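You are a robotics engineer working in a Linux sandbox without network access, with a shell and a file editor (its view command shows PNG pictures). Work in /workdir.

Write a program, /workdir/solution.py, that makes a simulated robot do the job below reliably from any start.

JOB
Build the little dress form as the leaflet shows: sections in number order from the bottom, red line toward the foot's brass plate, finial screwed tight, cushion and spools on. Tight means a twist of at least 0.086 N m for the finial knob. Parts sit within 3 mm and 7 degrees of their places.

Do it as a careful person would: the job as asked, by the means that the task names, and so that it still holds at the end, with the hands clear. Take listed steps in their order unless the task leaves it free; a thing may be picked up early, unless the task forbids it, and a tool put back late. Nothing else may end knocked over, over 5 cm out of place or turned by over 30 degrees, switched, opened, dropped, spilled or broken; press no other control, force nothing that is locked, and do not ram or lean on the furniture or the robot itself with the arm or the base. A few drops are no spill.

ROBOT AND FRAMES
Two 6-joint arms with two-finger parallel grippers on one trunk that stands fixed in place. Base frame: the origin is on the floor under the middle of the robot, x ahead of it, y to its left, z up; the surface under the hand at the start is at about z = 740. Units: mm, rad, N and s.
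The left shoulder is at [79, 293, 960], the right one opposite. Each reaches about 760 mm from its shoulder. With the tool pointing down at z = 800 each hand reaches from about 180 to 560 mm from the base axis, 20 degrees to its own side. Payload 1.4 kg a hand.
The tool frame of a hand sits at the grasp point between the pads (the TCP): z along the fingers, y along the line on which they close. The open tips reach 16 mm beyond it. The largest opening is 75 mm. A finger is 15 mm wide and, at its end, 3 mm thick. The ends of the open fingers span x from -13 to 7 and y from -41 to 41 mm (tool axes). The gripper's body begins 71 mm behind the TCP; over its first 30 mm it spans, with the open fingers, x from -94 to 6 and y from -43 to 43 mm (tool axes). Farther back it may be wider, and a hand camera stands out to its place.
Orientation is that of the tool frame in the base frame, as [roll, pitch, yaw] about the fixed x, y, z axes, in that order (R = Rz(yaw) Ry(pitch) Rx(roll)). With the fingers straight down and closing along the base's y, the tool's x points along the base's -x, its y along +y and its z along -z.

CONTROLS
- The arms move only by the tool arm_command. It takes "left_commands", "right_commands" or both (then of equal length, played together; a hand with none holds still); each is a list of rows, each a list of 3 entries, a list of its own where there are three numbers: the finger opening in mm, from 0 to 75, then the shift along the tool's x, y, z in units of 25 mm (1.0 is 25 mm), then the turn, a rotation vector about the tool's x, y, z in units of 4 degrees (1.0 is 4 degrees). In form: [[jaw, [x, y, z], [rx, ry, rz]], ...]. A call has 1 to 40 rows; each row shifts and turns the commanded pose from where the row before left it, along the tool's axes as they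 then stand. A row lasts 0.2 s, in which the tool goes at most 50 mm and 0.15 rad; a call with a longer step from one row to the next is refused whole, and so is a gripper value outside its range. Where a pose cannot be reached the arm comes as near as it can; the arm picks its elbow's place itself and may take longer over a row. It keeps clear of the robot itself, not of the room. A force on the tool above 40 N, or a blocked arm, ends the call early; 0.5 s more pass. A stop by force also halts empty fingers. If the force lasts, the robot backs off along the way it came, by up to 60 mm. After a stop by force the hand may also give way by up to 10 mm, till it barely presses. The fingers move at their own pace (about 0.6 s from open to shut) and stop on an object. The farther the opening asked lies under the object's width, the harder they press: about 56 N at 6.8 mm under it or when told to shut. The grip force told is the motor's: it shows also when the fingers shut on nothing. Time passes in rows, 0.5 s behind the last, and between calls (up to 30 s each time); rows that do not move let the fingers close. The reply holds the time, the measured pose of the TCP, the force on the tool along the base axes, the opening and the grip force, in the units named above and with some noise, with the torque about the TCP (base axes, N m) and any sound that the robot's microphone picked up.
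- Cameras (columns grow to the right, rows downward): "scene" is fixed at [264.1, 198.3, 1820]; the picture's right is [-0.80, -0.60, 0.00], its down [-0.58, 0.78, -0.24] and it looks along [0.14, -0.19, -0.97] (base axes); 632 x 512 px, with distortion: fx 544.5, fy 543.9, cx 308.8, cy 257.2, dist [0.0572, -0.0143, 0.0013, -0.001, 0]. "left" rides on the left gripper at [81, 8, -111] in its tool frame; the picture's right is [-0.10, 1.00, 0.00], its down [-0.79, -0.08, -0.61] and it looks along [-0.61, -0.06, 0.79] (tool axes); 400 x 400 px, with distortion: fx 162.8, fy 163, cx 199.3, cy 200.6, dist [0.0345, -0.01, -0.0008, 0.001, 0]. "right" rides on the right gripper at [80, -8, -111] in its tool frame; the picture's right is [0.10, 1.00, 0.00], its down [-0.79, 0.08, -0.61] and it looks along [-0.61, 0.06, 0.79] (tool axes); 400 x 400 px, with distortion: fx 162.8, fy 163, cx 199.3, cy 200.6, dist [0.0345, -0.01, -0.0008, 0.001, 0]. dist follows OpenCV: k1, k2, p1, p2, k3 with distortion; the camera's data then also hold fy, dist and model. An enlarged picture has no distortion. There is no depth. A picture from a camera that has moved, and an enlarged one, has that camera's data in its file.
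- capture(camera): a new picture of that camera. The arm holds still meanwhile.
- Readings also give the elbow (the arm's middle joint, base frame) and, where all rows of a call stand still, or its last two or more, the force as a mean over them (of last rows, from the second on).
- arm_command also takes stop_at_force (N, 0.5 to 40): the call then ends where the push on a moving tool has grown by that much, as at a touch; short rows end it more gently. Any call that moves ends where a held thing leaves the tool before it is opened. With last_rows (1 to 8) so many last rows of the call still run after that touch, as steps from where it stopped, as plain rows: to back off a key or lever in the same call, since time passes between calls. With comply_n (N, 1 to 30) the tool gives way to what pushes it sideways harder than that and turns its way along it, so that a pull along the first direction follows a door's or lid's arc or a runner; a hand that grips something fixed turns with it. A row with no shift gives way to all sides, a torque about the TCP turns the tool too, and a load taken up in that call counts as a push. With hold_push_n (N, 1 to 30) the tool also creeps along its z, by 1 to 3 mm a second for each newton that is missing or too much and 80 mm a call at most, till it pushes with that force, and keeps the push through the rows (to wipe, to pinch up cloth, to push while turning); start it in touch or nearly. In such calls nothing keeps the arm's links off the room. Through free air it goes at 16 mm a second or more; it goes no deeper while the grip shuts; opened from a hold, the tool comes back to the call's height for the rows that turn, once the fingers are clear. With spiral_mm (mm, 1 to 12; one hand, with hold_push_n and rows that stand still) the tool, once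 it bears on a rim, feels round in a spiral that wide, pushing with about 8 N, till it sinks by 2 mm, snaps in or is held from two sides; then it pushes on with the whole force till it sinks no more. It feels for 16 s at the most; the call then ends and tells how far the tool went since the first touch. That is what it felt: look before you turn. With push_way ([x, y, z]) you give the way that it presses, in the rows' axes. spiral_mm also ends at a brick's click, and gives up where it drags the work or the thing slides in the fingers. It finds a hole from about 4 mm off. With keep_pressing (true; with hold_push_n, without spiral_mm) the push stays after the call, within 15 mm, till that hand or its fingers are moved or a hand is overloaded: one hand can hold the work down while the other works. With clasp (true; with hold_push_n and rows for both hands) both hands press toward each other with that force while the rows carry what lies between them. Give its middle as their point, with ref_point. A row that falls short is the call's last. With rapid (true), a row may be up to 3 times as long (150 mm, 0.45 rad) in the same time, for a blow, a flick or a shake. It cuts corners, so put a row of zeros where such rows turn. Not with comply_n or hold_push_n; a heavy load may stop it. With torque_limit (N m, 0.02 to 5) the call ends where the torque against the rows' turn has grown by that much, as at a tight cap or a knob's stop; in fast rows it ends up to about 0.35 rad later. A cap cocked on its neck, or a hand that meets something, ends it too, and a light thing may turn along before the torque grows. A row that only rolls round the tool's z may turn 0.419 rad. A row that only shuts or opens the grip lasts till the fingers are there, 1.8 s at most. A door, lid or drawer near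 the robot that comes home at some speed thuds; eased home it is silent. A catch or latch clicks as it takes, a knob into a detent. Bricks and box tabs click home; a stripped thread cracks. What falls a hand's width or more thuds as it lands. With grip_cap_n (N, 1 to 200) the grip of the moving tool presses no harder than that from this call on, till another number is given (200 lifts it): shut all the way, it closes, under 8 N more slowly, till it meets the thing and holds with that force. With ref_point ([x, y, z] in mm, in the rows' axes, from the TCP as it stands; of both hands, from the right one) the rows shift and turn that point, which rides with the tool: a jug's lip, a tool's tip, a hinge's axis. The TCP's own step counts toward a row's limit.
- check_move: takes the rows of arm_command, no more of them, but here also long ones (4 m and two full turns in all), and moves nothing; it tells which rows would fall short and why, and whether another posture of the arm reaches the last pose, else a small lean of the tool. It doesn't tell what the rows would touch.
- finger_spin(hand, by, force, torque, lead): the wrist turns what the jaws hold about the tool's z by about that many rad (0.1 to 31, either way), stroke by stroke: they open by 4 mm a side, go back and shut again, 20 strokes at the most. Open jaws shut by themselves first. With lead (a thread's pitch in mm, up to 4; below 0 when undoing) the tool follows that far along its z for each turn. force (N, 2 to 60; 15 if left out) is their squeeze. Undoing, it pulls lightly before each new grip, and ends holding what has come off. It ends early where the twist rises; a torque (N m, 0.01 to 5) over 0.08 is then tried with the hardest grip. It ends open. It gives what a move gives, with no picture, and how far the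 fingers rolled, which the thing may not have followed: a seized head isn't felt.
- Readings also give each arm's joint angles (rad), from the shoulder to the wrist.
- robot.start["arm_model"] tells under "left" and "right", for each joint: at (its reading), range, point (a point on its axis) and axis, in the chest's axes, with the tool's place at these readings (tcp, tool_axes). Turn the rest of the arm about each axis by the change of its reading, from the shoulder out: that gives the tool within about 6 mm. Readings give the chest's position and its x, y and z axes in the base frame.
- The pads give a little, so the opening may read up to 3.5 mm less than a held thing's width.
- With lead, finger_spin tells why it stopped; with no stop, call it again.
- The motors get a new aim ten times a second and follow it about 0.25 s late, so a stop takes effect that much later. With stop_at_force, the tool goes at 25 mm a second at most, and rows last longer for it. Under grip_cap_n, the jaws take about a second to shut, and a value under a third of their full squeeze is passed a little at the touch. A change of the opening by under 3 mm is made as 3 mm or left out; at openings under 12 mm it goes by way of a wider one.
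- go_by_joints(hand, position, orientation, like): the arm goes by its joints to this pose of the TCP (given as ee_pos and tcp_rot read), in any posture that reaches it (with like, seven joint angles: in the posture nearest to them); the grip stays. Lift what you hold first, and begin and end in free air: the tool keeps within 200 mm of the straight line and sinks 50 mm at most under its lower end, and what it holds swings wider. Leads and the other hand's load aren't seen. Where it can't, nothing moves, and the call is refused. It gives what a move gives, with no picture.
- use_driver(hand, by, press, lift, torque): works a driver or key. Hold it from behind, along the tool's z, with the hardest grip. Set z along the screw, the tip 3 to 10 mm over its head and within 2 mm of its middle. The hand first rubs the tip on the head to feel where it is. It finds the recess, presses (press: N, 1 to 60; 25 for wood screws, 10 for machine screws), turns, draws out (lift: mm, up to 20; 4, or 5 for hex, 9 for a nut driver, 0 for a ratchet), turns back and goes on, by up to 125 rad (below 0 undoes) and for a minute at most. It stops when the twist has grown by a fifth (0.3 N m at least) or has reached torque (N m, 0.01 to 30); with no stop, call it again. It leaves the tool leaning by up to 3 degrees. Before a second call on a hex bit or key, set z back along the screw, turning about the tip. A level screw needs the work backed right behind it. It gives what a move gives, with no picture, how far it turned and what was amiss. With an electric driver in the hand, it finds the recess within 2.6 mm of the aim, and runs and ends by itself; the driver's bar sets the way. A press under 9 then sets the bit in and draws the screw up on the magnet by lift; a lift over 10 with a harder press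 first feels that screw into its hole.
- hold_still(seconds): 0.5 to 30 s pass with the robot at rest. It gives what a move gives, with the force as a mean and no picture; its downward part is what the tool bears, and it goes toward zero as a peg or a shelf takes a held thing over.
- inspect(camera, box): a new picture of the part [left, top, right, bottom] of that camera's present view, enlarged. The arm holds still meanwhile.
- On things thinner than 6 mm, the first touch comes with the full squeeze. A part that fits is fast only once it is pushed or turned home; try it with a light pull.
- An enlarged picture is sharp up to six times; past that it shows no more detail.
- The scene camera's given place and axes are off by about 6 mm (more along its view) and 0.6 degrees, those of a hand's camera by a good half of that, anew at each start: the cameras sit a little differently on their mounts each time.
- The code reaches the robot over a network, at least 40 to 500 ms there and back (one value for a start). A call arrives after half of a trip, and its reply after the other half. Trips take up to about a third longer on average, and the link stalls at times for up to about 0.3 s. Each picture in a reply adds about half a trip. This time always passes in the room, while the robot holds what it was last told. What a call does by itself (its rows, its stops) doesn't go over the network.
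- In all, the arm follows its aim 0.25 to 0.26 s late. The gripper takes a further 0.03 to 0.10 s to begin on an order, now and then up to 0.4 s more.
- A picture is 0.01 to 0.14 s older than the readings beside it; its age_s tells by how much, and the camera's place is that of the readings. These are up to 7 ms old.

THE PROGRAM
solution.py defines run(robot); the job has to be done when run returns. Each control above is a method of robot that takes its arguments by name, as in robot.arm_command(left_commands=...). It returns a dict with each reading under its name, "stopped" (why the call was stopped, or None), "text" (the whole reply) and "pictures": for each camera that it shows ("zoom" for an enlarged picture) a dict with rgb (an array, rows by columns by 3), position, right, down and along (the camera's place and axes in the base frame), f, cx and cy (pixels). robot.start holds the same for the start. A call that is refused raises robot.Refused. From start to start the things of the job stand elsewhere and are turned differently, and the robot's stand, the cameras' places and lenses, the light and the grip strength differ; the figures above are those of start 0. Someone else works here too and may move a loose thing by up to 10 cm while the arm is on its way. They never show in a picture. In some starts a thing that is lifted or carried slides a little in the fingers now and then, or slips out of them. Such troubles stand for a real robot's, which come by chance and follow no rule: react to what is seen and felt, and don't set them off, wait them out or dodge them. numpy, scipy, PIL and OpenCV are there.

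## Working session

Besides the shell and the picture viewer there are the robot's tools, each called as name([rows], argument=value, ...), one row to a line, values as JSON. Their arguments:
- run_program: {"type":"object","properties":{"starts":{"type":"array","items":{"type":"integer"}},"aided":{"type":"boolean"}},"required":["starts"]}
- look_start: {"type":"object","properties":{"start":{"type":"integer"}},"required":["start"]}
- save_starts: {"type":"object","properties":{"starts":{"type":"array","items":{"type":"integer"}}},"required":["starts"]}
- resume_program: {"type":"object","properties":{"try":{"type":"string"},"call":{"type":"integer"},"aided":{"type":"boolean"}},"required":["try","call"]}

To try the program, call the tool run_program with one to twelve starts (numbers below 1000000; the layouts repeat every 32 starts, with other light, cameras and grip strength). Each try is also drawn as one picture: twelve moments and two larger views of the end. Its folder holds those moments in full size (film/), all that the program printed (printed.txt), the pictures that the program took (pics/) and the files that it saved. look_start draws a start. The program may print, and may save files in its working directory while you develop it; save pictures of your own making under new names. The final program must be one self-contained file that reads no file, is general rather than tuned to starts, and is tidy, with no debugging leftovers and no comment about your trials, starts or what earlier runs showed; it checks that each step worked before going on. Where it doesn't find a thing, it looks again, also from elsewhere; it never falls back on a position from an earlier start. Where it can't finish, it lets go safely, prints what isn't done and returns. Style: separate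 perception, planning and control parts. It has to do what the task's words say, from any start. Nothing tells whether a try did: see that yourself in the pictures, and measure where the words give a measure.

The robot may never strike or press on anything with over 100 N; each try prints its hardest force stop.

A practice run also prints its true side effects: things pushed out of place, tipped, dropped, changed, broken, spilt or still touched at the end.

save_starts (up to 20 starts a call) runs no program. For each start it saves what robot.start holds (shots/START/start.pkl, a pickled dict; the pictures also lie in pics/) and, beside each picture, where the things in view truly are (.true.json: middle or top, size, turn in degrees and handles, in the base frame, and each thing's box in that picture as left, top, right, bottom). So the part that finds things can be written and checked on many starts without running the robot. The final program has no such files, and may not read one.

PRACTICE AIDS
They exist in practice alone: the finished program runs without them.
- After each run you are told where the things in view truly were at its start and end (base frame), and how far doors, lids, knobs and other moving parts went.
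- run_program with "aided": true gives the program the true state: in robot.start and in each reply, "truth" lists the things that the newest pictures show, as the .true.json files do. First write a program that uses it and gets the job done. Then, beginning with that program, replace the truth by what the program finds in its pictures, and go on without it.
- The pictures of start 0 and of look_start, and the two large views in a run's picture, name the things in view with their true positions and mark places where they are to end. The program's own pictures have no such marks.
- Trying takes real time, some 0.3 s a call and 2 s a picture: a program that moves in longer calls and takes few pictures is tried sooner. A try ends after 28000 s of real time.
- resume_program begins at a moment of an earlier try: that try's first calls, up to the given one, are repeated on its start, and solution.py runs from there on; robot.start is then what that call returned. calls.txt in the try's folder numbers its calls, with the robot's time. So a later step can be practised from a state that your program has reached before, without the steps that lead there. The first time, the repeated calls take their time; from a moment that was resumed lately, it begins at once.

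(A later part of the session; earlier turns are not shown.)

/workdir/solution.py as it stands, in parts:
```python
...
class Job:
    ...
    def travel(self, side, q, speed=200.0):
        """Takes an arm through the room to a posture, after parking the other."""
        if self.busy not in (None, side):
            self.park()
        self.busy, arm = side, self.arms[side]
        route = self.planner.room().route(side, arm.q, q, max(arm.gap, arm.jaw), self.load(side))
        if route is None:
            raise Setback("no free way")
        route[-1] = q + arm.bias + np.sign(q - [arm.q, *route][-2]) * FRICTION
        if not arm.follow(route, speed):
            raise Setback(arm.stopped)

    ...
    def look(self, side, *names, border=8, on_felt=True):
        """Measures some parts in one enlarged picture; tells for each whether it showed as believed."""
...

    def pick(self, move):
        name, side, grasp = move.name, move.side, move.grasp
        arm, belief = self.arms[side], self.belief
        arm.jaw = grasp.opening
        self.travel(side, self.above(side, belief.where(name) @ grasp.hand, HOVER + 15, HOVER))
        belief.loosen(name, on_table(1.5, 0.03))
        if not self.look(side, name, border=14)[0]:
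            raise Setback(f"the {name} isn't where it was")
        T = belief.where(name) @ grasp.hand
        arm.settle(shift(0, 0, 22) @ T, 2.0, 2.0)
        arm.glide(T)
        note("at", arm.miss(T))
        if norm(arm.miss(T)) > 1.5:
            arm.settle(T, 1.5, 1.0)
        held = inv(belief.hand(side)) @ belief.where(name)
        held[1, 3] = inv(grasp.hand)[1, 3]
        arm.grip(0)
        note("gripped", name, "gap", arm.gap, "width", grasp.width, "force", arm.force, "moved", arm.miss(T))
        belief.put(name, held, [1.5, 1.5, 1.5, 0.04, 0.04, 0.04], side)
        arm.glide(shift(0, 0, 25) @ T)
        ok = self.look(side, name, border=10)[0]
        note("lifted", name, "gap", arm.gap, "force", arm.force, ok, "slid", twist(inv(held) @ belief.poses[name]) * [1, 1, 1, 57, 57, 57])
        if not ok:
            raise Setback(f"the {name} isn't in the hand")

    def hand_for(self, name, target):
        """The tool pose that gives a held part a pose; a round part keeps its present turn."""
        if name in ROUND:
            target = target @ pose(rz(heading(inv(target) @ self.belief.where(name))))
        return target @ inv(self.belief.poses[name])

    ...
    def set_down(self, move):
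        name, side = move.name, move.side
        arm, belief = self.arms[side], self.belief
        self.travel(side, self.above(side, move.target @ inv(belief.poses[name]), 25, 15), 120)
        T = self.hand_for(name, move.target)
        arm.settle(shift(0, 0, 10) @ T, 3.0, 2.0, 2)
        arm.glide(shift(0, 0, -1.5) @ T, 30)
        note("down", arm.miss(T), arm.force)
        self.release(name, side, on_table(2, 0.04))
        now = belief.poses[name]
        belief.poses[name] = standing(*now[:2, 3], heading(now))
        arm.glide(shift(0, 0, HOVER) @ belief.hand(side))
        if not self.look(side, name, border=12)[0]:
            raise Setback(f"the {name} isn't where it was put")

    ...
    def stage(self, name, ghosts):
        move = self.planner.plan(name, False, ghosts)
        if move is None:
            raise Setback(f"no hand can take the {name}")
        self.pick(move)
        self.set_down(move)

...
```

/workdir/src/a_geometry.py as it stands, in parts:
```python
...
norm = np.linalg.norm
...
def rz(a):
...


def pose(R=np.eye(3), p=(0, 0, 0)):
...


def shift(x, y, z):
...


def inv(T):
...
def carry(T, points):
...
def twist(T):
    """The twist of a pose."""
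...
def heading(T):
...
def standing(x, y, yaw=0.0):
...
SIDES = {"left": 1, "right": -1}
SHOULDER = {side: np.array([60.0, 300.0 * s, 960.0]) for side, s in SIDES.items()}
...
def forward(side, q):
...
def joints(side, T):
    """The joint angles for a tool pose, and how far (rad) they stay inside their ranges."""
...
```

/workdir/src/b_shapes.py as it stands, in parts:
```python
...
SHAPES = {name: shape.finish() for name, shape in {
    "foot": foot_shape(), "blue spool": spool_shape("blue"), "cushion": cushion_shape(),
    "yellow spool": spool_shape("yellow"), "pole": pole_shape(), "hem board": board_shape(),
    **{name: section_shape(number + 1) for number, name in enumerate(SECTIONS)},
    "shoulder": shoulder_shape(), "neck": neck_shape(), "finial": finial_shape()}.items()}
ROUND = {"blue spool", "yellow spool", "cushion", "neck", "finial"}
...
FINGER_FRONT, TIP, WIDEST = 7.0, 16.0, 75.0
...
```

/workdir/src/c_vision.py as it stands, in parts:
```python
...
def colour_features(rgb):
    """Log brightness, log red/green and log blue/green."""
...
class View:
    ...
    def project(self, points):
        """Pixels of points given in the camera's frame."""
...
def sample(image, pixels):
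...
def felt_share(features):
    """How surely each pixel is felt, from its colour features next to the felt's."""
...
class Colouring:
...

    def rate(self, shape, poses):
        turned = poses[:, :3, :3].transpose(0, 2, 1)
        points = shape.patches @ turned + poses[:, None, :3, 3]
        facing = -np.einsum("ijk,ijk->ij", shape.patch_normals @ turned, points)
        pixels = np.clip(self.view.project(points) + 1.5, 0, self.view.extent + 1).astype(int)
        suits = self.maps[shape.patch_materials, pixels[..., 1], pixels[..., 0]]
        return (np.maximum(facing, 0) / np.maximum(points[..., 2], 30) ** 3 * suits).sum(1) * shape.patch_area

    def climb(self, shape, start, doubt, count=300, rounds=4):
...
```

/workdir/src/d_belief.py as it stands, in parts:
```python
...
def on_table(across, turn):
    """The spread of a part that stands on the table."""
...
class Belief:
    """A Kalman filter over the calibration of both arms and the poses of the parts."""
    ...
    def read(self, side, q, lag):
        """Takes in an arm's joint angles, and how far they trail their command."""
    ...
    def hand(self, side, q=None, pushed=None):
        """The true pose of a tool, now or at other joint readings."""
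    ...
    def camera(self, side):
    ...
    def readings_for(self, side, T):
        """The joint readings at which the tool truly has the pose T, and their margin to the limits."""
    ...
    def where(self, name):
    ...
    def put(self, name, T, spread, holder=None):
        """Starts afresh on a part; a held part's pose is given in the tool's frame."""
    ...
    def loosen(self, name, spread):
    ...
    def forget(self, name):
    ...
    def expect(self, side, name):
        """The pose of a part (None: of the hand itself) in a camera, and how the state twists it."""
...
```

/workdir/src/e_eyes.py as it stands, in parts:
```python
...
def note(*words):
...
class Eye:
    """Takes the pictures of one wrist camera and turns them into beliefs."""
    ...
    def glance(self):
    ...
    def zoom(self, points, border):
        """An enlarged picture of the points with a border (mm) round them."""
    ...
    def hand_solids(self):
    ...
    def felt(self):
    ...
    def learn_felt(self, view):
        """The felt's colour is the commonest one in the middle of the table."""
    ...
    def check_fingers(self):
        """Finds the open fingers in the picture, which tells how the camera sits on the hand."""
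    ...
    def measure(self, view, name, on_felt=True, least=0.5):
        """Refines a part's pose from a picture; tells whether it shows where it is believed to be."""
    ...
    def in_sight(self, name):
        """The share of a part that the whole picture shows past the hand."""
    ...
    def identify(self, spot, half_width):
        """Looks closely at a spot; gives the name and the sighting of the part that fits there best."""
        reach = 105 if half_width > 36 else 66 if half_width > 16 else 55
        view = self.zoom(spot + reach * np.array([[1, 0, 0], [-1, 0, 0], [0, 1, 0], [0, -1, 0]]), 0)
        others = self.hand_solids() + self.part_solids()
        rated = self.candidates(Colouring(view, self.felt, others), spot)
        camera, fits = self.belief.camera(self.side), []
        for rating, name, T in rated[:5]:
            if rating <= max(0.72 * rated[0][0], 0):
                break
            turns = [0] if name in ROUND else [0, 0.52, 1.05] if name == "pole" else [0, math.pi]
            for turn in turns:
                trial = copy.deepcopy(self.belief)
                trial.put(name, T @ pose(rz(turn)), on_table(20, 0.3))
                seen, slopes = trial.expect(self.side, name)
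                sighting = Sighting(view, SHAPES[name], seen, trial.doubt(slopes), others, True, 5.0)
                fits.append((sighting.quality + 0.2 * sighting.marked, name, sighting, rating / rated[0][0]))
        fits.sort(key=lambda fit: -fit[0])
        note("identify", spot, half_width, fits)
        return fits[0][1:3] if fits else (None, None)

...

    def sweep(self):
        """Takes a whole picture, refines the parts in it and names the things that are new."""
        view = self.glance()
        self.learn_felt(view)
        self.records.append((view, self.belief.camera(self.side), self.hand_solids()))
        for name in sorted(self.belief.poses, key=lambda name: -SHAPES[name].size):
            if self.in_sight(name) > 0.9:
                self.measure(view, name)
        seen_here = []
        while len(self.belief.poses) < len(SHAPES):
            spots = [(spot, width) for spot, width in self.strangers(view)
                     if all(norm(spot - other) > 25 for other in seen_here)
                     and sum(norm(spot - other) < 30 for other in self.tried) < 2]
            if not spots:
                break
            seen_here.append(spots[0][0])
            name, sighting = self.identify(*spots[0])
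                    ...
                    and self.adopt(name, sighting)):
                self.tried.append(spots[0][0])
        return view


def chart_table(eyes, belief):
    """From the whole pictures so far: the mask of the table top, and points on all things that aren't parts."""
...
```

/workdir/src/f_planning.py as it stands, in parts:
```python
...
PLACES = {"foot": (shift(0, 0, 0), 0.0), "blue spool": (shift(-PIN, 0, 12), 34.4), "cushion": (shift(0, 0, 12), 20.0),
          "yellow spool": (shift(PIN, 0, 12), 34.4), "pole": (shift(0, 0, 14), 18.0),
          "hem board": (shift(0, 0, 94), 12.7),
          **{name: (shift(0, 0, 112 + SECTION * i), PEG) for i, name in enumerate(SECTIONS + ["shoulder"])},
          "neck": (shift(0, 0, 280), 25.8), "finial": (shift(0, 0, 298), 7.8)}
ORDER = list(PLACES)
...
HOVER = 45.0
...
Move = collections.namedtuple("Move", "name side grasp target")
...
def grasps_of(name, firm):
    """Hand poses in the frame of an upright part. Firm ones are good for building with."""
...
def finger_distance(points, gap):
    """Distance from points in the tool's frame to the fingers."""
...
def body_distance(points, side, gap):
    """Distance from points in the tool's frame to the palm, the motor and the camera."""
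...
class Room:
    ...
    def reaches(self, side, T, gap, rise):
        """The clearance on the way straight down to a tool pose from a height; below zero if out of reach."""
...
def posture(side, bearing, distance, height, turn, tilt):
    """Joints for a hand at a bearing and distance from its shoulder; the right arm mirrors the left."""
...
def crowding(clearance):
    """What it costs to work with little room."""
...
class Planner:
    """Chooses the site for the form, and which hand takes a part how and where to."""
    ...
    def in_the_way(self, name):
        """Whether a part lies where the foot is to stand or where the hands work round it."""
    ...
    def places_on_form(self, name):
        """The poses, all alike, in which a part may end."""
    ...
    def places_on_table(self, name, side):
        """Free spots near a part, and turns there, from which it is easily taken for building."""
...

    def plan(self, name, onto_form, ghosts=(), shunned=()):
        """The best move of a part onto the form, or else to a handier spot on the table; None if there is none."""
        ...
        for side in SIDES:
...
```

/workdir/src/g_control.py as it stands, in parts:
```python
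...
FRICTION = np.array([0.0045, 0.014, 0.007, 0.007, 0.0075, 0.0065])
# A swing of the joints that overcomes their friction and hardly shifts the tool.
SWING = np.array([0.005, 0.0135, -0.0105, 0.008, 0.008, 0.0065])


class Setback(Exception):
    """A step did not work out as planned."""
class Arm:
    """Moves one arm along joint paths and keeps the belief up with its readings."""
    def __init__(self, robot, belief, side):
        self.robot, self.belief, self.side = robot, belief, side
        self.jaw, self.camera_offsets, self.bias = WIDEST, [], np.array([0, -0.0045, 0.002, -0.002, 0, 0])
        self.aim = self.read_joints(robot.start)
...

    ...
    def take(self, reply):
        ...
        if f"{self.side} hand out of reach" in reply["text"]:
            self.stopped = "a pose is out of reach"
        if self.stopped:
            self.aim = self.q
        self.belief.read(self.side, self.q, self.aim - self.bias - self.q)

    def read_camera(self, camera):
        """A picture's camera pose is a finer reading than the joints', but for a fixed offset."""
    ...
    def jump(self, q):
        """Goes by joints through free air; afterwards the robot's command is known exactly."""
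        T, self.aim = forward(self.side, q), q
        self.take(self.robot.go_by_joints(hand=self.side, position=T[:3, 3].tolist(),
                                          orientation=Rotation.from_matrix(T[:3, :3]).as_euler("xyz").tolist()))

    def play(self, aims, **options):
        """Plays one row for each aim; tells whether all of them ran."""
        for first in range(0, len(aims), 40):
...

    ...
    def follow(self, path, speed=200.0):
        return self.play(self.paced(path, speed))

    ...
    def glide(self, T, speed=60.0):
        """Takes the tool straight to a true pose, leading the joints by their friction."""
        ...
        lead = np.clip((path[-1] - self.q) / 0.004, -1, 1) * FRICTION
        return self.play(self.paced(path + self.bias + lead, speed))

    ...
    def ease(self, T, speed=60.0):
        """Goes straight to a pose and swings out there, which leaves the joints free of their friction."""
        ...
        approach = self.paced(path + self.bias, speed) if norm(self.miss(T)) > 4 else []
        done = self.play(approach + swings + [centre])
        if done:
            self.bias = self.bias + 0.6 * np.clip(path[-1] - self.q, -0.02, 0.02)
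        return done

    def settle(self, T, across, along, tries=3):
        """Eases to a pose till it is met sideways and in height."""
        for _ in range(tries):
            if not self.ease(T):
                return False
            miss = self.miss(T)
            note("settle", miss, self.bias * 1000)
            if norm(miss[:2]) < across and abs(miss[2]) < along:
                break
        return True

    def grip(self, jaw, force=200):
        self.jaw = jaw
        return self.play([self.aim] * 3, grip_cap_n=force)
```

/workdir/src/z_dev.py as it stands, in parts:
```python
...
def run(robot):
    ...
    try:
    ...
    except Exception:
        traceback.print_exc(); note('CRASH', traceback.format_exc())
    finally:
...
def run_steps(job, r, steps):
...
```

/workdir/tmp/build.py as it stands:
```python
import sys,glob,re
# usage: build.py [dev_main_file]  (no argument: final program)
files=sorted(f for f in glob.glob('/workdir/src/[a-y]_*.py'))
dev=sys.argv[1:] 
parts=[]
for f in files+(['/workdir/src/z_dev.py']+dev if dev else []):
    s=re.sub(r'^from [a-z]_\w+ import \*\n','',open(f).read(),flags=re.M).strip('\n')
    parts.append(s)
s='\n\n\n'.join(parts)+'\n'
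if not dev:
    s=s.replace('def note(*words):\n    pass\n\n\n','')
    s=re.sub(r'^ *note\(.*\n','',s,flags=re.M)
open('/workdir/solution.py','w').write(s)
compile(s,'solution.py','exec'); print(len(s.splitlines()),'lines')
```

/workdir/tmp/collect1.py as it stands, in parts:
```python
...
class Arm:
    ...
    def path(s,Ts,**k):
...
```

```bash
cd /workdir; cp -r src tmp/src_014; python3 - <<'E'
# ---------- vision: normalised rating
s=open('src/c_vision.py').read()
s=s.replace('''    def rate(self, shape, poses):
''','''    def rate(self, shape, poses):
        """Grows with the area that a shape covers at each pose and with the share of it that suits."""
''')
s=s.replace('''        return (np.maximum(facing, 0) / np.maximum(points[..., 2], 30) ** 3 * suits).sum(1) * shape.patch_area
''','''        areas = np.maximum(facing, 0) / np.maximum(points[..., 2], 30) ** 3 * shape.patch_area
        suited = (areas * suits).sum(1)
        return suited * abs(suited) / (areas.sum(1) + 1e-9)
''')
open('src/c_vision.py','w').write(s)

s=open('src/e_eyes.py').read()
s=s.replace("if rating <= max(0.72 * rated[0][0], 0):","if rating <= max(0.55 * rated[0][0], 0):")
a=s.index('    def sweep(self'); b=s.index('        seen_here = []')
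s=s[:a]+'''    def look(self, *names, border=8, on_felt=True):
        """Measures some parts in one enlarged picture; tells for each whether it showed as believed."""
        view = self.zoom(np.vstack([carry(self.belief.where(name), SHAPES[name].vertices) for name in names]), border)
        return [self.measure(view, name, on_felt) for name in names]

    def confirm(self, name, spread, on_felt=True):
        """Looks for a part where it is believed to be, and then farther and farther round there."""
        view = self.zoom(carry(self.belief.where(name), SHAPES[name].vertices), 16)
        for scale in (1, 3, 6):
            self.belief.loosen(name, spread * scale)
            if self.measure(view, name, on_felt, 0.5 if scale == 1 else 0.6):
                return True
        return False

    def vacated(self, view, name):
        """The share of a part's believed place that shows bare felt."""
        points = carry(self.belief.expect(self.side, name)[0], SHAPES[name].patches)
        colours = sample(view.image, view.project(points)[None])
        return felt_share(colour_features(colours) - self.felt).mean()

    def sweep(self, fixed=()):
        """Takes a whole picture, checks the parts in it that aren't fixed, and names the things that are new."""
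        view = self.glance()
        self.learn_felt(view)
        self.records.append((view, self.belief.camera(self.side), self.hand_solids()))
        for name in sorted(self.belief.poses, key=lambda name: -SHAPES[name].size):
            if name in fixed or name in self.belief.holder or self.in_sight(name) < 0.9:
                continue
            if not self.measure(view, name) and self.vacated(view, name) > 0.25:
                if not self.confirm(name, on_table(2.5, 0.07)):
                    note("GONE", name)
                    self.belief.forget(name)
'''+s[b:]
s=s.replace('''                self.tried.append(spots[0][0])
        return view
''','''                self.tried.append(spots[0][0])
''')
open('src/e_eyes.py','w').write(s)

s=open('src/g_control.py').read()
s=s.replace('''SWING = np.array([0.005, 0.0135, -0.0105, 0.008, 0.008, 0.0065])
''','''SWING = np.array([0.005, 0.0135, -0.0105, 0.008, 0.008, 0.0065])
# What the command must add to the joints for the sag of an empty arm.
BIAS = np.array([0.0, -0.004, -0.001, -0.001, 0.0, 0.0])
''')
s=s.replace("self.jaw, self.camera_offsets, self.bias = WIDEST, [], np.array([0, -0.0045, 0.002, -0.002, 0, 0])","self.jaw, self.camera_offsets, self.bias, self.adrift = WIDEST, [], BIAS, True")
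s=s.replace('''        if self.stopped:
            self.aim = self.q
''','''        if self.stopped:
            self.aim, self.adrift = self.q + self.bias, True
''')
s=s.replace("T, self.aim = forward(self.side, q), q\n","T, self.aim, self.adrift = forward(self.side, q), q, False\n")
s=s.replace('''        """Plays one row for each aim; tells whether all of them ran."""''','''        """Plays one row for each aim."""''')
s=s.replace('''            if self.stopped:
                return False
        return True

    def paced''','''            if self.stopped:
                raise Setback(self.stopped)

    def paced''')
s=s.replace("        return self.play(self.paced(path, speed))","        self.play(self.paced(path, speed))")
s=s.replace("        return self.play(self.paced(path + self.bias + lead, speed))","        self.play(self.paced(path + self.bias + lead, speed))")
a=s.index("        done = self.play(approach"); 
s=s[:a]+'''        self.play(approach + swings + [centre])
        self.bias = self.bias + 0.5 * np.clip(path[-1] - self.q, -0.03, 0.03)

    def settle(self, T, across, along, tries=3):
        """Eases to a pose till it is met sideways and in height."""
        for _ in range(tries):
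            self.ease(T)
            miss = self.miss(T)
            note("settle", miss)
            if norm(miss[:2]) < across and abs(miss[2]) < along:
                break

    def circle(self, T, radius):
        """Runs a level spiral out from a pose and back in."""
        radii = radius * np.concatenate([np.linspace(0.5, 1, 4), np.ones(7), np.linspace(0.9, 0, 9)])
        self.play([self.belief.readings_for(self.side, shift(r * math.cos(0.9 * k), r * math.sin(0.9 * k), 0) @ T)[0]
                   + self.bias for k, r in enumerate(radii)])

    def grip(self, jaw, force=200):
        self.jaw = jaw
        self.play([self.aim] * 3, grip_cap_n=force)
'''
open('src/g_control.py','w').write(s)

s=open('src/f_planning.py').read()
a=s.index('    def plan(self')
s=s[:a]+'''    def best_end(self, name, side, hand, width, onto_form, targets, room, budget):
        """The cheapest of some targets for a part with a hand at a pose in its frame, and its cost."""
        rise = PLACES[name][1] + 14 if onto_form and name != "foot" else 25
        ends, best = [], None
        for target, cost in targets:
            q, margin = joints(side, shift(0, 0, rise) @ target @ hand)
            if margin > 0.02:
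                tight = joints(side, shift(0, 0, rise + 25) @ target @ hand)[1] < 0.05
                ends.append((cost + 0.15 * q[5] ** 2 + 0.3 / (margin + 0.1) + 1.5 * tight, target))
        for cost, target in sorted(ends, key=lambda end: end[0])[:12]:
            if cost + 0.2 > budget:
                break
            cost += crowding(room.reaches(side, target @ hand, width + 12, rise))
            if cost < budget:
                best, budget = target, cost
        return best, budget

    def plan(self, name, onto_form, ghosts=(), shunned=()):
        """The best move of a part onto the form, or else to a handier spot on the table; None if there is none."""
        now, skin = self.belief.where(name), SHAPES[name].skin
        room, best, best_cost = self.room(name, ghosts=ghosts), None, math.inf
        below = [ghost for ghost in ghosts if ORDER.index(ghost) < ORDER.index(name)]
        goal_room = self.room(name, ghosts=below) if onto_form else room
        for side in SIDES:
            if norm(now[:2, 3] - SHOULDER[side][:2]) > 790:
                continue
            targets = self.places_on_form(name) if onto_form else self.places_on_table(name, side)
            options = []
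            for grasp in grasps_of(name, onto_form):
                q, margin = joints(side, shift(*(SHOULDER[side] - now[:3, 3]) * [0.02, 0.02, 0]) @ now @ grasp.hand)
                if margin > 0:
                    again = sum(side == other.side and norm(grasp.hand[:3, :3] - other.grasp.hand[:3, :3]) < 0.3
                                for other in shunned)
                    options.append((grasp.cost + 0.15 * q[5] ** 2 + 0.2 / (margin + 0.1) + 2 * again, grasp))
            cheapest = min([cost for _, cost in targets], default=math.inf)
            for cost, grasp in sorted(options, key=lambda option: option[0]):
                if cost + cheapest + 0.6 > best_cost:
                    break
                points = carry(inv(grasp.hand), skin)
                if min(finger_distance(points, grasp.opening).min() - 0.5,
                       body_distance(points, side, grasp.opening).min() - 5) < 0:
                    continue
                cost += crowding(room.reaches(side, now @ grasp.hand, grasp.opening, HOVER))
                if cost + cheapest < best_cost:
                    target, extra = self.best_end(name, side, grasp.hand, grasp.width, onto_form, targets, goal_room,
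                                                  best_cost - cost)
                    if target is not None:
                        best, best_cost = Move(name, side, grasp, target), cost + extra
        note("plan", name, onto_form, best and best.side, best_cost, best and math.acos(-best.grasp.hand[2, 2]))
        return best

    def spot_for_load(self, name, side, gap):
        """Where on the table to put a part as it now sits in a hand; None if nowhere."""
        return self.best_end(name, side, inv(self.belief.poses[name]), gap, False, self.places_on_table(name, side),
                             self.room(), math.inf)[0]
'''
open('src/f_planning.py','w').write(s)
E
cat > src/h_job.py <<'E'
from g_control import *

# ======================================================================================================
# The job
# ======================================================================================================

# Lookouts of the left arm, mirrored for the right: bearing and distance from the shoulder, height, turn, tilt.
LOOKOUTS = [(0.0, 310, 1000, 0.0, 0.05), (0.35, 400, 980, -0.9, 0.25), (0.0, 450, 1000, 0.0, 0.3),
            (-0.25, 470, 940, 1.1, 0.35), (-0.6, 480, 990, 0.45, 0.42), (-0.8, 340, 980, -0.6, 0.1),
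            (-0.8, 400, 950, -0.75, 0.4)]
PARKED = (0.6, 230, 1000, 0.0, 0.2)
IN_HAND, ON_FORM = np.array([1.2, 0.7, 1.2, 0.03, 0.04, 0.02]), np.array([0.7, 0.7, 0.3, 0.006, 0.006, 0.01])
SQUEEZE = 16.0


def support_of(name):
    return "foot" if name in ORDER[1:5] else ORDER[ORDER.index(name) - 1]


class Job:
    def __init__(self, robot):
        self.belief = Belief()
        self.arms = {side: Arm(robot, self.belief, side) for side in SIDES}
        self.eyes = {side: Eye(robot, self.belief, arm) for side, arm in self.arms.items()}
        self.busy, self.built, self.failed = None, [], collections.defaultdict(list)

    # Getting about

    def load(self, side):
        return next((name for name, holder in self.belief.holder.items() if holder == side), None)

    def travel(self, side, q):
        """Takes an arm through the room to a posture, after parking the other."""
        if self.busy not in (None, side):
            self.park()
        self.busy, arm, name = side, self.arms[side], self.load(side)
        route = self.planner.room().route(side, arm.q, q, max(arm.gap, arm.jaw), name and (name, self.belief.poses[name]))
        if route is None:
            raise Setback("there is no free way")
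        arm.bias = BIAS
        route[-1] = q + BIAS + np.sign(q - [arm.q, *route][-2]) * FRICTION
        arm.follow(route, 140 if name else 200)
        if arm.adrift:
            arm.jump(q)

    def park(self):
        if self.busy:
            self.travel(self.busy, posture(self.busy, *PARKED))
            self.busy = None

    def hover(self, side, T, *heights):
        """Travels to the first of some heights above a tool pose that is in reach."""
        for height in heights:
            q, margin = self.belief.readings_for(side, shift(0, 0, height) @ T)
            if margin > 0.03:
                return self.travel(side, q)
        raise Setback("a pose is out of reach")

    # Finding the parts

    def survey(self):
        for side, arm in self.arms.items():
            arm.jump(posture(side, *PARKED))
        for side, arm in self.arms.items():
            for number, lookout in enumerate(LOOKOUTS):
                arm.follow([posture(side, *lookout)])
                if number < 2:
                    self.eyes[side].check_fingers()
                self.eyes[side].sweep()
            arm.follow([posture(side, *PARKED)])
        self.planner = Planner(self.belief, *chart_table(self.eyes.values(), self.belief))

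    def search(self):
        """Goes round the lookouts till no part is missing."""
        for eye in self.eyes.values():
            eye.tried.clear()
        for side in sorted(SIDES, key=lambda side: side != self.busy):
            for lookout in LOOKOUTS:
                if len(self.belief.poses) == len(SHAPES):
                    return
                try:
                    self.travel(side, posture(side, *lookout))
                except Setback:
                    continue
                self.eyes[side].sweep(self.built)

    # Handling

    def pick(self, move):
        name, side, grasp = move.name, move.side, move.grasp
        arm, eye, belief = self.arms[side], self.eyes[side], self.belief
        arm.jaw = grasp.opening
        self.hover(side, belief.where(name) @ grasp.hand, HOVER + 15, HOVER)
        if not eye.confirm(name, on_table(1.5, 0.04)):
            belief.forget(name)
            eye.sweep(self.built)
            raise Setback(f"the {name} isn't where it was")
        eye.sweep([name, *self.built])
        T = belief.where(name) @ grasp.hand
        if self.planner.room(name).reaches(side, T, grasp.opening, HOVER) < 1.5:
            raise Setback(f"there is no room to take the {name}")
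        arm.settle(shift(0, 0, 22) @ T, 2.0, 2.0, 2)
        arm.glide(T)
        belief.loosen(name, on_table(0.7, 0.015))
        if not eye.look(name)[0]:
            raise Setback(f"the {name} isn't between the fingers")
        T = belief.where(name) @ grasp.hand
        note("at", arm.miss(T))
        if norm(arm.miss(T) / [2.5, 2.5, 1.6]) > 1:
            arm.settle(T, 2.0, 1.2, 2)
        held = inv(belief.hand(side)) @ belief.where(name)
        held[1, 3] = inv(grasp.hand)[1, 3]
        arm.grip(0, 200 if name == "foot" else SQUEEZE)
        note("gripped", name, "gap", arm.gap, "width", grasp.width, "force", arm.force, "moved", arm.miss(T))
        if not grasp.width - 4.5 < arm.gap < grasp.width + 3 or arm.gap < 1.5:
            raise Setback(f"the fingers didn't close on the {name}")
        belief.put(name, held, IN_HAND, side)
        arm.glide(shift(0, 0, 22 + (name == "foot") * 8) @ T)
        self.check_load(side)
        note("lifted", name, "gap", arm.gap, "force", arm.force, "slid", twist(inv(held) @ belief.poses[name]) * [1, 1, 1, 57, 57, 57])

    def check_load(self, side, on_felt=True):
        name = self.load(side)
        if self.arms[side].gap < 1.5 or not self.eyes[side].confirm(name, IN_HAND, on_felt):
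            raise Setback(f"the {name} isn't in the hand as it should be")

    def hand_for(self, name, target):
        """The tool pose that gives a held part a pose; a round part keeps its present turn."""
        if name in ROUND:
            target = target @ pose(rz(heading(inv(target) @ self.belief.where(name))))
        return target @ inv(self.belief.poses[name])

    def release(self, side, T, spread, rise):
        """Lets go of the load, which is then at about the pose T, and lifts the hand off it."""
        arm, name = self.arms[side], self.load(side)
        arm.grip(min(arm.gap + 14, WIDEST))
        self.belief.put(name, T, spread)
        arm.glide(shift(0, 0, rise) @ self.belief.hand(side))

    def set_down(self, side, target):
        arm, belief, name = self.arms[side], self.belief, self.load(side)
        self.hover(side, target @ inv(belief.poses[name]), 25, 15)
        self.eyes[side].sweep(self.built)
        self.check_load(side)
        T = self.hand_for(name, target)
        if self.planner.room().reaches(side, T, arm.gap + 12, 15) < 1.5:
            raise Setback(f"there is no room to put the {name} down")
        arm.settle(shift(0, 0, 10) @ T, 4.0, 2.0, 3)
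        for depth in (1.5, 3.5, 6.0):
            arm.glide(shift(0, 0, -depth) @ T, 30)
            if arm.miss(T)[2] > -1.0:
                break
        note("down", arm.miss(T), arm.force)
        now = belief.where(name)
        self.release(side, standing(*now[:2, 3], heading(now)), on_table(1, 0.02), HOVER)
        if not self.eyes[side].confirm(name, on_table(2, 0.04)):
            belief.forget(name)
            raise Setback(f"the {name} isn't where it was put")

    # Building

    def seat_of(self, name):
        """The pose in which a part sits on the one under it; of alike ones, that nearest to its present turn."""
        under = support_of(name)
        seat = self.belief.where(under) @ inv(PLACES[under][0]) @ PLACES[name][0]
        step = 1e-3 if name in ROUND else math.pi / 2 if name == "pole" else math.tau
        if under in ("pole", "neck"):
            seat = seat @ pose(rz(math.pi / 2 * round(heading(inv(seat) @ self.belief.where("foot")) / (math.pi / 2))))
        return seat @ pose(rz(step * round(heading(inv(seat) @ self.belief.where(name)) / step)))

    def offset(self, name):
        """The twist from a part's seat to where it is."""
        return twist(inv(self.seat_of(name)) @ self.belief.where(name))

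    def over_seat(self, name, height):
        """The tool pose that holds a part at a height over its seat."""
        return self.seat_of(name) @ shift(0, 0, height) @ inv(self.belief.poses[name])

    def watch(self, side, name):
        """Measures a part and the one under it in one picture; tells whether each showed."""
        eye, under = self.eyes[side], support_of(name)
        self.belief.loosen(name, IN_HAND / 3)
        self.belief.loosen(under, ON_FORM / 2)
        places = [self.belief.where(name), self.seat_of(name)]
        points = [carry(T, SHAPES[name].vertices) for T in places]
        if under != "foot":
            points.append(carry(self.belief.where(under), SHAPES[under].vertices[SHAPES[under].vertices[:, 2] > SHAPES[under].height - 48]))
        view = eye.zoom(np.vstack(points), 25 if under == "foot" else 8)
        return [eye.measure(view, part, False, 0.4) for part in (name, under)]

    def align(self, side, name, height):
        """Brings a held part to a height right over its seat."""
        for _ in range(4):
            self.arms[side].ease(self.over_seat(name, height))
            seen = self.watch(side, name)
            offset = self.offset(name)
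            note("align", seen, offset * [1, 1, 1, 57, 57, 57])
            if not all(seen):
                raise Setback(f"the {name} and its seat don't both show")
            if norm(offset[:2]) < 1.1:
                break

    def lower(self, side, name):
        """Lowers a part onto its seat in short steps, circling where it sticks; gives the height that is left."""
        arm, entry, radius = self.arms[side], PLACES[name][1], 3.0
        aim = entry - 4
        arm.glide(self.over_seat(name, aim), 25)
        while radius < 6.5:
            height = self.offset(name)[2]
            note("down", aim, self.offset(name)[:3], "force", arm.force)
            if height < 0.8:
                break
            if height > max(aim + 2.0, 0.8) and (height > 2.5 or aim < 0):
                aim = max(height - 4.5, -3)
                arm.circle(self.over_seat(name, aim), radius)
                note("CIRCLE", radius)
                radius += 1
            else:
                aim = max(height - (5 if height > entry - 6 else 9), -2)
                arm.glide(self.over_seat(name, aim), 25)
        return self.offset(name)[2]

    def seated(self, name):
        offset = self.offset(name)
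        return norm(offset[:2]) < 2.5 and abs(offset[2]) < 2.0 and norm(offset[3:]) < 0.09

    def fit(self, move):
        name, side = move.name, move.side
        arm, belief, entry = self.arms[side], self.belief, PLACES[name][1]
        self.hover(side, move.target @ inv(belief.poses[name]), entry + 26, entry + 18, entry + 12)
        self.check_load(side, False)
        belief.loosen(support_of(name), ON_FORM * 2)
        if not all(self.watch(side, name)):
            raise Setback(f"the seat for the {name} isn't where it was")
        for _ in range(3):
            self.align(side, name, entry + 6)
            self.lower(side, name)
            self.watch(side, name)
            note("seated", self.offset(name) * [1, 1, 1, 57, 57, 57])
            if self.offset(name)[2] < entry - 4:
                break
            arm.glide(self.over_seat(name, entry + 8), 25)
        else:
            raise Setback(f"the {name} won't go on")
        self.release(side, self.seat_of(name), ON_FORM * 2, 28)
        seen = self.watch(side, name)
        note("left", seen, self.offset(name) * [1, 1, 1, 57, 57, 57])
        if not (seen[0] and self.seated(name)):
            raise Setback(f"the {name} doesn't sit right")

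    def stage(self, name):
        """Moves a part to a spot on the table from which it is easily taken."""
        move = self.planner.plan(name, False, shunned=self.failed[name])
        if move is None:
            raise Setback(f"no hand can take the {name}")
        self.pick(move)
        self.set_down(move.side, move.target)

    def place_foot(self):
        for name in ORDER[1:]:
            if self.planner.in_the_way(name):
                self.stage(name)
        move = self.planner.plan("foot", True)
        self.pick(move)
        self.set_down(move.side, move.target)
        self.planner.site = self.belief.where("foot").copy()
        self.built.append("foot")

    def lay_out(self):
        for name in sorted(ORDER[1:], key=lambda name: self.belief.where(name)[0, 3]):
            for _ in range(3):
                if self.planner.plan(name, True, ORDER[1:ORDER.index(name)]):
                    break
                self.stage(name)

    def add(self, name):
        move = self.planner.plan(name, True)
        self.pick(move)
        self.fit(move)
        self.built.append(name)

    def work(self):
        self.survey()


def run(robot):
    Job(robot).work()
E
cat > tmp/main_steps.py <<'E'
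def steps(job):
    yield 'survey', job.survey
    yield 'search', job.search
    yield 'foot', job.place_foot
    yield 'layout', job.lay_out
    for n in ORDER[1:-1]: yield n, functools.partial(job.add, n)
def dev_main(job, r):
    run_steps(job, r, steps)
E
sed -i 's/traceback.print_exc(); note/print(traceback.format_exc().strip().splitlines()[-1]); note/' src/z_dev.py
python3 tmp/build.py tmp/main_steps.py
```

```text
1853 lines
```

run_program(starts=[0,1,4,5,6,8], aided=true)

```text
start 0: the program ran to its end; ended at 177 s after 118 calls; force stops 0; side effects: form foot is still touched; picture: runs/015_start0/film.png
truly, at the start (base frame, mm): iron foot middle [544.0, 72.0, 763.0], turned -90.0 degrees; pin cushion ring middle [523.0, 288.0, 750.0], turned -89.0 degrees; turned pole middle [451.0, 446.0, 786.0], turned 109.0 degrees; hem board middle [398.0, 20.0, 753.0], turned -178.0 degrees; hem section middle [514.0, -302.0, 754.0], turned -16.0 degrees; hip section middle [393.0, 153.0, 754.0], turned -154.0 degrees; seat section middle [400.0, -126.0, 755.0], turned -91.0 degrees; belly section middle [528.0, 429.0, 754.0], turned 45.0 degrees; waist section middle [370.0, -339.0, 754.0], turned 126.0 degrees; rib section middle [411.0, 285.0, 754.0], turned -62.0 degrees; bust section middle [666.0, -321.0, 754.0], turned 105.0 degrees; shoulder section middle [494.0, -173.0, 763.0], turned 70.0 degrees; neck piece middle [331.0, -183.0, 749.0], turned -70.0 degrees; short thread spool middle [404.0, -207.0, 756.0], turned -54.0 degrees; short thread spool middle [632.0, -236.0, 756.0], turned -86.0 degrees; finial knob middle [635.0, -25.0, 754.0], turned -107.0 degrees
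truly, at the end (base frame, mm): iron foot middle [540.0, 73.0, 764.0], turned -90.0 degrees; pin cushion ring middle [523.0, 288.0, 750.0], turned -89.0 degrees; turned pole middle [451.0, 446.0, 786.0], turned 109.0 degrees; hem board middle [452.0, -445.0, 753.0], turned 80.0 degrees; hem section middle [514.0, -302.0, 754.0], turned -16.0 degrees; seat section middle [355.0, -444.0, 754.0], turned -126.0 degrees; belly section middle [528.0, 429.0, 754.0], turned 45.0 degrees; waist section middle [370.0, -339.0, 754.0], turned 126.0 degrees; rib section middle [411.0, 285.0, 754.0], turned -62.0 degrees; bust section middle [666.0, -321.0, 754.0], turned 105.0 degrees; shoulder section middle [494.0, -173.0, 763.0], turned 70.0 degrees; neck piece middle [331.0, -183.0, 749.0], turned -70.0 degrees; short thread spool middle [404.0, -207.0, 756.0], turned -54.0 degrees; short thread spool middle [632.0, -236.0, 756.0], turned -86.0 degrees; finial knob middle [635.0, -25.0, 754.0], turned -107.0 degrees; pole block middle [623.0, 310.0, 753.0], turned -90.0 degrees
<run_path>.Setback: the foot isn't in the hand as it should be

start 1: the program ran to its end; ended at 82 s after 71 calls; force stops 0; side effects: none; picture: runs/015_start1/film.png
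truly, at the start (base frame, mm): iron foot middle [609.0, -149.0, 763.0], turned -173.0 degrees; pin cushion ring middle [666.0, 395.0, 750.0], turned -152.0 degrees; turned pole middle [309.0, 117.0, 786.0], turned 61.0 degrees; hem board middle [391.0, 45.0, 753.0], turned 49.0 degrees; hem section middle [485.0, -311.0, 754.0], turned -156.0 degrees; hip section middle [384.0, 262.0, 754.0], turned 8.0 degrees; seat section middle [308.0, -133.0, 754.0], turned 125.0 degrees; belly section middle [589.0, 114.0, 754.0], turned -83.0 degrees; waist section middle [305.0, -264.0, 754.0], turned 180.0 degrees; rib section middle [365.0, 391.0, 754.0], turned 29.0 degrees; bust section middle [427.0, -146.0, 754.0], turned -118.0 degrees; shoulder section middle [551.0, 8.0, 763.0], turned -107.0 degrees; neck piece middle [580.0, 242.0, 749.0], turned 171.0 degrees; short thread spool middle [718.0, -345.0, 756.0], turned -53.0 degrees; short thread spool middle [351.0, -348.0, 756.0], turned -46.0 degrees; finial knob middle [397.0, -51.0, 754.0], turned 73.0 degrees
truly, at the end (base frame, mm): iron foot middle [609.0, -149.0, 763.0], turned -173.0 degrees; pin cushion ring middle [666.0, 395.0, 750.0], turned -152.0 degrees; turned pole middle [391.0, 213.0, 752.0], turned -109.0 degrees; hem board middle [391.0, 44.0, 753.0], turned 49.0 degrees; hem section middle [485.0, -311.0, 754.0], turned -156.0 degrees; hip section middle [384.0, 262.0, 754.0], turned 8.0 degrees; seat section middle [308.0, -133.0, 754.0], turned 125.0 degrees; belly section middle [589.0, 114.0, 754.0], turned -83.0 degrees; waist section middle [305.0, -264.0, 754.0], turned 180.0 degrees; rib section middle [365.0, 391.0, 754.0], turned 29.0 degrees; bust section middle [427.0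, -146.0, 754.0], turned -118.0 degrees; shoulder section middle [551.0, 8.0, 763.0], turned -107.0 degrees; neck piece middle [580.0, 242.0, 749.0], turned 171.0 degrees; short thread spool middle [718.0, -345.0, 756.0], turned -53.0 degrees; short thread spool middle [351.0, -348.0, 756.0], turned -46.0 degrees; finial knob middle [397.0, -51.0, 754.0], turned 73.0 degrees
<run_path>.Setback: the fingers didn't close on the pole

start 4: the program ran to its end; ended at 107 s after 92 calls; force stops 0; side effects: none; picture: runs/015_start4/film.png
truly, at the start (base frame, mm): iron foot middle [496.0, -53.0, 763.0], turned -90.0 degrees; pin cushion ring middle [607.0, 116.0, 750.0], turned 28.0 degrees; turned pole middle [281.0, 185.0, 786.0], turned 132.0 degrees; hem board middle [360.0, -90.0, 753.0], turned 150.0 degrees; hem section middle [318.0, -449.0, 754.0], turned -45.0 degrees; hip section middle [272.0, 112.0, 754.0], turned -10.0 degrees; seat section middle [341.0, -322.0, 755.0], turned 10.0 degrees; belly section middle [426.0, 251.0, 754.0], turned -43.0 degrees; waist section middle [263.0, -53.0, 754.0], turned -100.0 degrees; rib section middle [311.0, 263.0, 754.0], turned -80.0 degrees; bust section middle [451.0, -262.0, 754.0], turned -125.0 degrees; shoulder section middle [497.0, 105.0, 763.0], turned -40.0 degrees; neck piece middle [631.0, -250.0, 749.0], turned 51.0 degrees; short thread spool middle [438.0, -373.0, 756.0], turned -44.0 degrees; short thread spool middle [569.0, -437.0, 756.0], turned 176.0 degrees; finial knob middle [330.0, -237.0, 754.0], turned -110.0 degrees
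truly, at the end (base frame, mm): iron foot middle [496.0, -53.0, 763.0], turned -90.0 degrees; pin cushion ring middle [607.0, 116.0, 750.0], turned 28.0 degrees; turned pole middle [281.0, 185.0, 786.0], turned 132.0 degrees; hem board middle [421.0, 397.0, 753.0], turned -164.0 degrees; hem section middle [318.0, -449.0, 754.0], turned -45.0 degrees; hip section middle [342.0, 115.0, 754.0], turned -9.0 degrees; seat section middle [341.0, -322.0, 755.0], turned 10.0 degrees; belly section middle [426.0, 251.0, 754.0], turned -43.0 degrees; waist section middle [263.0, -53.0, 754.0], turned -100.0 degrees; bust section middle [451.0, -262.0, 754.0], turned -125.0 degrees; shoulder section middle [497.0, 105.0, 763.0], turned -40.0 degrees; neck piece middle [631.0, -250.0, 749.0], turned 51.0 degrees; short thread spool middle [438.0, -373.0, 756.0], turned -44.0 degrees; short thread spool middle [569.0, -437.0, 756.0], turned 176.0 degrees; finial knob middle [330.0, -237.0, 754.0], turned -110.0 degrees; pole block middle [523.0, 210.0, 753.0], turned -90.0 degrees
<run_path>.Setback: the section 2 isn't between the fingers

start 5: the program ran to its end; ended at 164 s after 121 calls; force stops 0; side effects: none; picture: runs/015_start5/film.png
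truly, at the start (base frame, mm): iron foot middle [500.0, -123.0, 763.0], turned -90.0 degrees; pin cushion ring middle [573.0, 22.0, 750.0], turned 150.0 degrees; turned pole middle [473.0, 283.0, 786.0], turned -158.0 degrees; hem board middle [352.0, -123.0, 753.0], turned -101.0 degrees; hem section middle [454.0, -504.0, 754.0], turned 16.0 degrees; hip section middle [347.0, 39.0, 754.0], turned 131.0 degrees; seat section middle [341.0, -309.0, 754.0], turned 146.0 degrees; belly section middle [438.0, 173.0, 754.0], turned 15.0 degrees; waist section middle [353.0, -510.0, 755.0], turned -105.0 degrees; rib section middle [331.0, 193.0, 754.0], turned 51.0 degrees; bust section middle [440.0, -315.0, 754.0], turned -90.0 degrees; shoulder section middle [463.0, 58.0, 763.0], turned -121.0 degrees; neck piece middle [597.0, -167.0, 749.0], turned 170.0 degrees; short thread spool middle [621.0, -98.0, 756.0], turned -53.0 degrees; short thread spool middle [514.0, -289.0, 756.0], turned 150.0 degrees; finial knob middle [659.0, -434.0, 754.0], turned -129.0 degrees
truly, at the end (base frame, mm): iron foot middle [500.0, -123.0, 763.0], turned -90.0 degrees; pin cushion ring middle [573.0, 22.0, 750.0], turned 150.0 degrees; turned pole middle [473.0, 283.0, 786.0], turned -158.0 degrees; hem board middle [546.0, -394.0, 753.0], turned -91.0 degrees; hem section middle [454.0, -504.0, 754.0], turned 16.0 degrees; hip section middle [423.0, 379.0, 754.0], turned -157.0 degrees; seat section middle [341.0, -309.0, 754.0], turned 146.0 degrees; belly section middle [438.0, 173.0, 754.0], turned 15.0 degrees; waist section middle [353.0, -510.0, 755.0], turned -105.0 degrees; rib section middle [331.0, 193.0, 754.0], turned 51.0 degrees; bust section middle [440.0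, -315.0, 754.0], turned -90.0 degrees; shoulder section middle [463.0, 58.0, 763.0], turned -121.0 degrees; short thread spool middle [621.0, -98.0, 756.0], turned -53.0 degrees; short thread spool middle [514.0, -289.0, 756.0], turned 150.0 degrees; finial knob middle [659.0, -434.0, 754.0], turned -129.0 degrees; short diamond point middle [398.0, 510.0, 788.0], turned -90.0 degrees
<run_path>.Setback: the foot isn't between the fingers

start 6: the program ran to its end; ended at 515 s after 266 calls; force stops 0; side effects: none; picture: runs/015_start6/film.png
truly, at the start (base frame, mm): iron foot middle [484.0, 47.0, 763.0], turned -82.0 degrees; pin cushion ring middle [456.0, 192.0, 750.0], turned -105.0 degrees; turned pole middle [487.0, 324.0, 786.0], turned -176.0 degrees; hem board middle [357.0, -8.0, 753.0], turned -111.0 degrees; hem section middle [560.0, -379.0, 754.0], turned -111.0 degrees; hip section middle [321.0, 162.0, 754.0], turned -115.0 degrees; seat section middle [369.0, -105.0, 754.0], turned 174.0 degrees; belly section middle [393.0, 452.0, 754.0], turned -155.0 degrees; waist section middle [407.0, -291.0, 755.0], turned -44.0 degrees; rib section middle [325.0, 305.0, 754.0], turned -131.0 degrees; bust section middle [497.0, -110.0, 754.0], turned -75.0 degrees; shoulder section middle [622.0, 129.0, 763.0], turned -110.0 degrees; neck piece middle [463.0, -195.0, 749.0], turned -109.0 degrees; short thread spool middle [609.0, 34.0, 756.0], turned -61.0 degrees; short thread spool middle [677.0, -73.0, 756.0], turned 60.0 degrees; finial knob middle [647.0, -196.0, 754.0], turned -114.0 degrees
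truly, at the end (base frame, mm): iron foot middle [339.0, 3.0, 763.0], turned -90.0 degrees; pin cushion ring middle [339.0, 4.0, 762.0], turned -133.0 degrees; turned pole middle [501.0, 392.0, 752.0], turned 84.0 degrees; hem board middle [417.0, -423.0, 753.0], turned 82.0 degrees; hem section middle [560.0, -379.0, 754.0], turned -111.0 degrees; hip section middle [321.0, 162.0, 754.0], turned -115.0 degrees; seat section middle [517.0, 440.0, 755.0], turned 98.0 degrees; belly section middle [378.0, 459.0, 754.0], turned 107.0 degrees; waist section middle [407.0, -291.0, 755.0], turned -44.0 degrees; rib section middle [325.0, 305.0, 754.0], turned -131.0 degrees; bust section middle [497.0, -110.0, 754.0], turned -75.0 degrees; shoulder section middle [577.0, 157.0, 763.0], turned -55.0 degrees; neck piece middle [463.0, -195.0, 749.0], turned -109.0 degrees; short thread spool middle [339.0, 65.0, 768.0], turned -84.0 degrees; finial knob middle [647.0, -196.0, 754.0], turned -114.0 degrees; pole block middle [573.0, 310.0, 753.0], turned -90.0 degrees
<run_path>.Setback: the fingers didn't close on the pole

start 8: the program ran to its end; ended at 126 s after 121 calls; force stops 0; side effects: none; picture: runs/015_start8/film.png
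truly, at the start (base frame, mm): iron foot middle [517.0, -151.0, 763.0], turned 156.0 degrees; pin cushion ring middle [320.0, 30.0, 750.0], turned 74.0 degrees; turned pole middle [443.0, 152.0, 786.0], turned -176.0 degrees; hem board middle [328.0, -79.0, 753.0], turned 42.0 degrees; hem section middle [574.0, -488.0, 754.0], turned 82.0 degrees; hip section middle [276.0, 153.0, 754.0], turned -143.0 degrees; seat section middle [300.0, -200.0, 754.0], turned -60.0 degrees; belly section middle [455.0, 276.0, 754.0], turned 37.0 degrees; waist section middle [346.0, -363.0, 755.0], turned -103.0 degrees; rib section middle [648.0, 193.0, 754.0], turned 157.0 degrees; bust section middle [515.0, -354.0, 754.0], turned 149.0 degrees; shoulder section middle [449.0, 31.0, 763.0], turned -135.0 degrees; neck piece middle [545.0, -16.0, 749.0], turned -146.0 degrees; short thread spool middle [249.0, -452.0, 756.0], turned -173.0 degrees; short thread spool middle [489.0, -457.0, 756.0], turned 76.0 degrees; finial knob middle [645.0, -382.0, 754.0], turned -177.0 degrees
truly, at the end (base frame, mm): iron foot middle [517.0, -151.0, 763.0], turned 156.0 degrees; pin cushion ring middle [320.0, 30.0, 750.0], turned 74.0 degrees; turned pole middle [443.0, 152.0, 786.0], turned -176.0 degrees; hem board middle [328.0, -79.0, 753.0], turned 42.0 degrees; hem section middle [574.0, -488.0, 754.0], turned 82.0 degrees; hip section middle [276.0, 153.0, 754.0], turned -143.0 degrees; seat section middle [300.0, -200.0, 754.0], turned -60.0 degrees; belly section middle [455.0, 276.0, 754.0], turned 37.0 degrees; waist section middle [346.0, -363.0, 755.0], turned -103.0 degrees; rib section middle [648.0, 193.0, 754.0], turned 157.0 degrees; bust section middle [515.0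, -354.0, 754.0], turned 149.0 degrees; shoulder section middle [449.0, 31.0, 763.0], turned -135.0 degrees; neck piece middle [545.0, -16.0, 749.0], turned -146.0 degrees; short thread spool middle [249.0, -452.0, 756.0], turned -173.0 degrees; short thread spool middle [489.0, -457.0, 756.0], turned 76.0 degrees; finial knob middle [645.0, -382.0, 754.0], turned -177.0 degrees
KeyError: 'blue spool'
```

```bash
cd /workdir; for d in runs/015_*; do echo $d; grep -E "MISSING|GONE|STOPPED|TEXT|=====|cpu" $d/log.txt | tail -3 | cut -c1-200; done
```

```text
runs/015_start0
[c67 p49 t65] ===== foot 
    note('=====', tag); fn()
[c118 p67 t177] cpu 13.95 
runs/015_start1
[c64 p46 t65] ===== foot 
    note('=====', tag); fn()
[c71 p49 t82] cpu 10.63 
runs/015_start4
[c67 p49 t53] ===== foot 
    note('=====', tag); fn()
[c92 p59 t107] cpu 12.99 
runs/015_start5
[c73 p55 t64] ===== foot 
    note('=====', tag); fn()
[c121 p72 t163] cpu 14.38 
runs/015_start6
[c258 p116 t495] ===== pole 
    note('=====', tag); fn()
[c266 p119 t514] cpu 41.25 
runs/015_start8
[c121 p88 t125] ===== foot 
    note('=====', tag); fn()
[c121 p88 t125] cpu 19.78 
```

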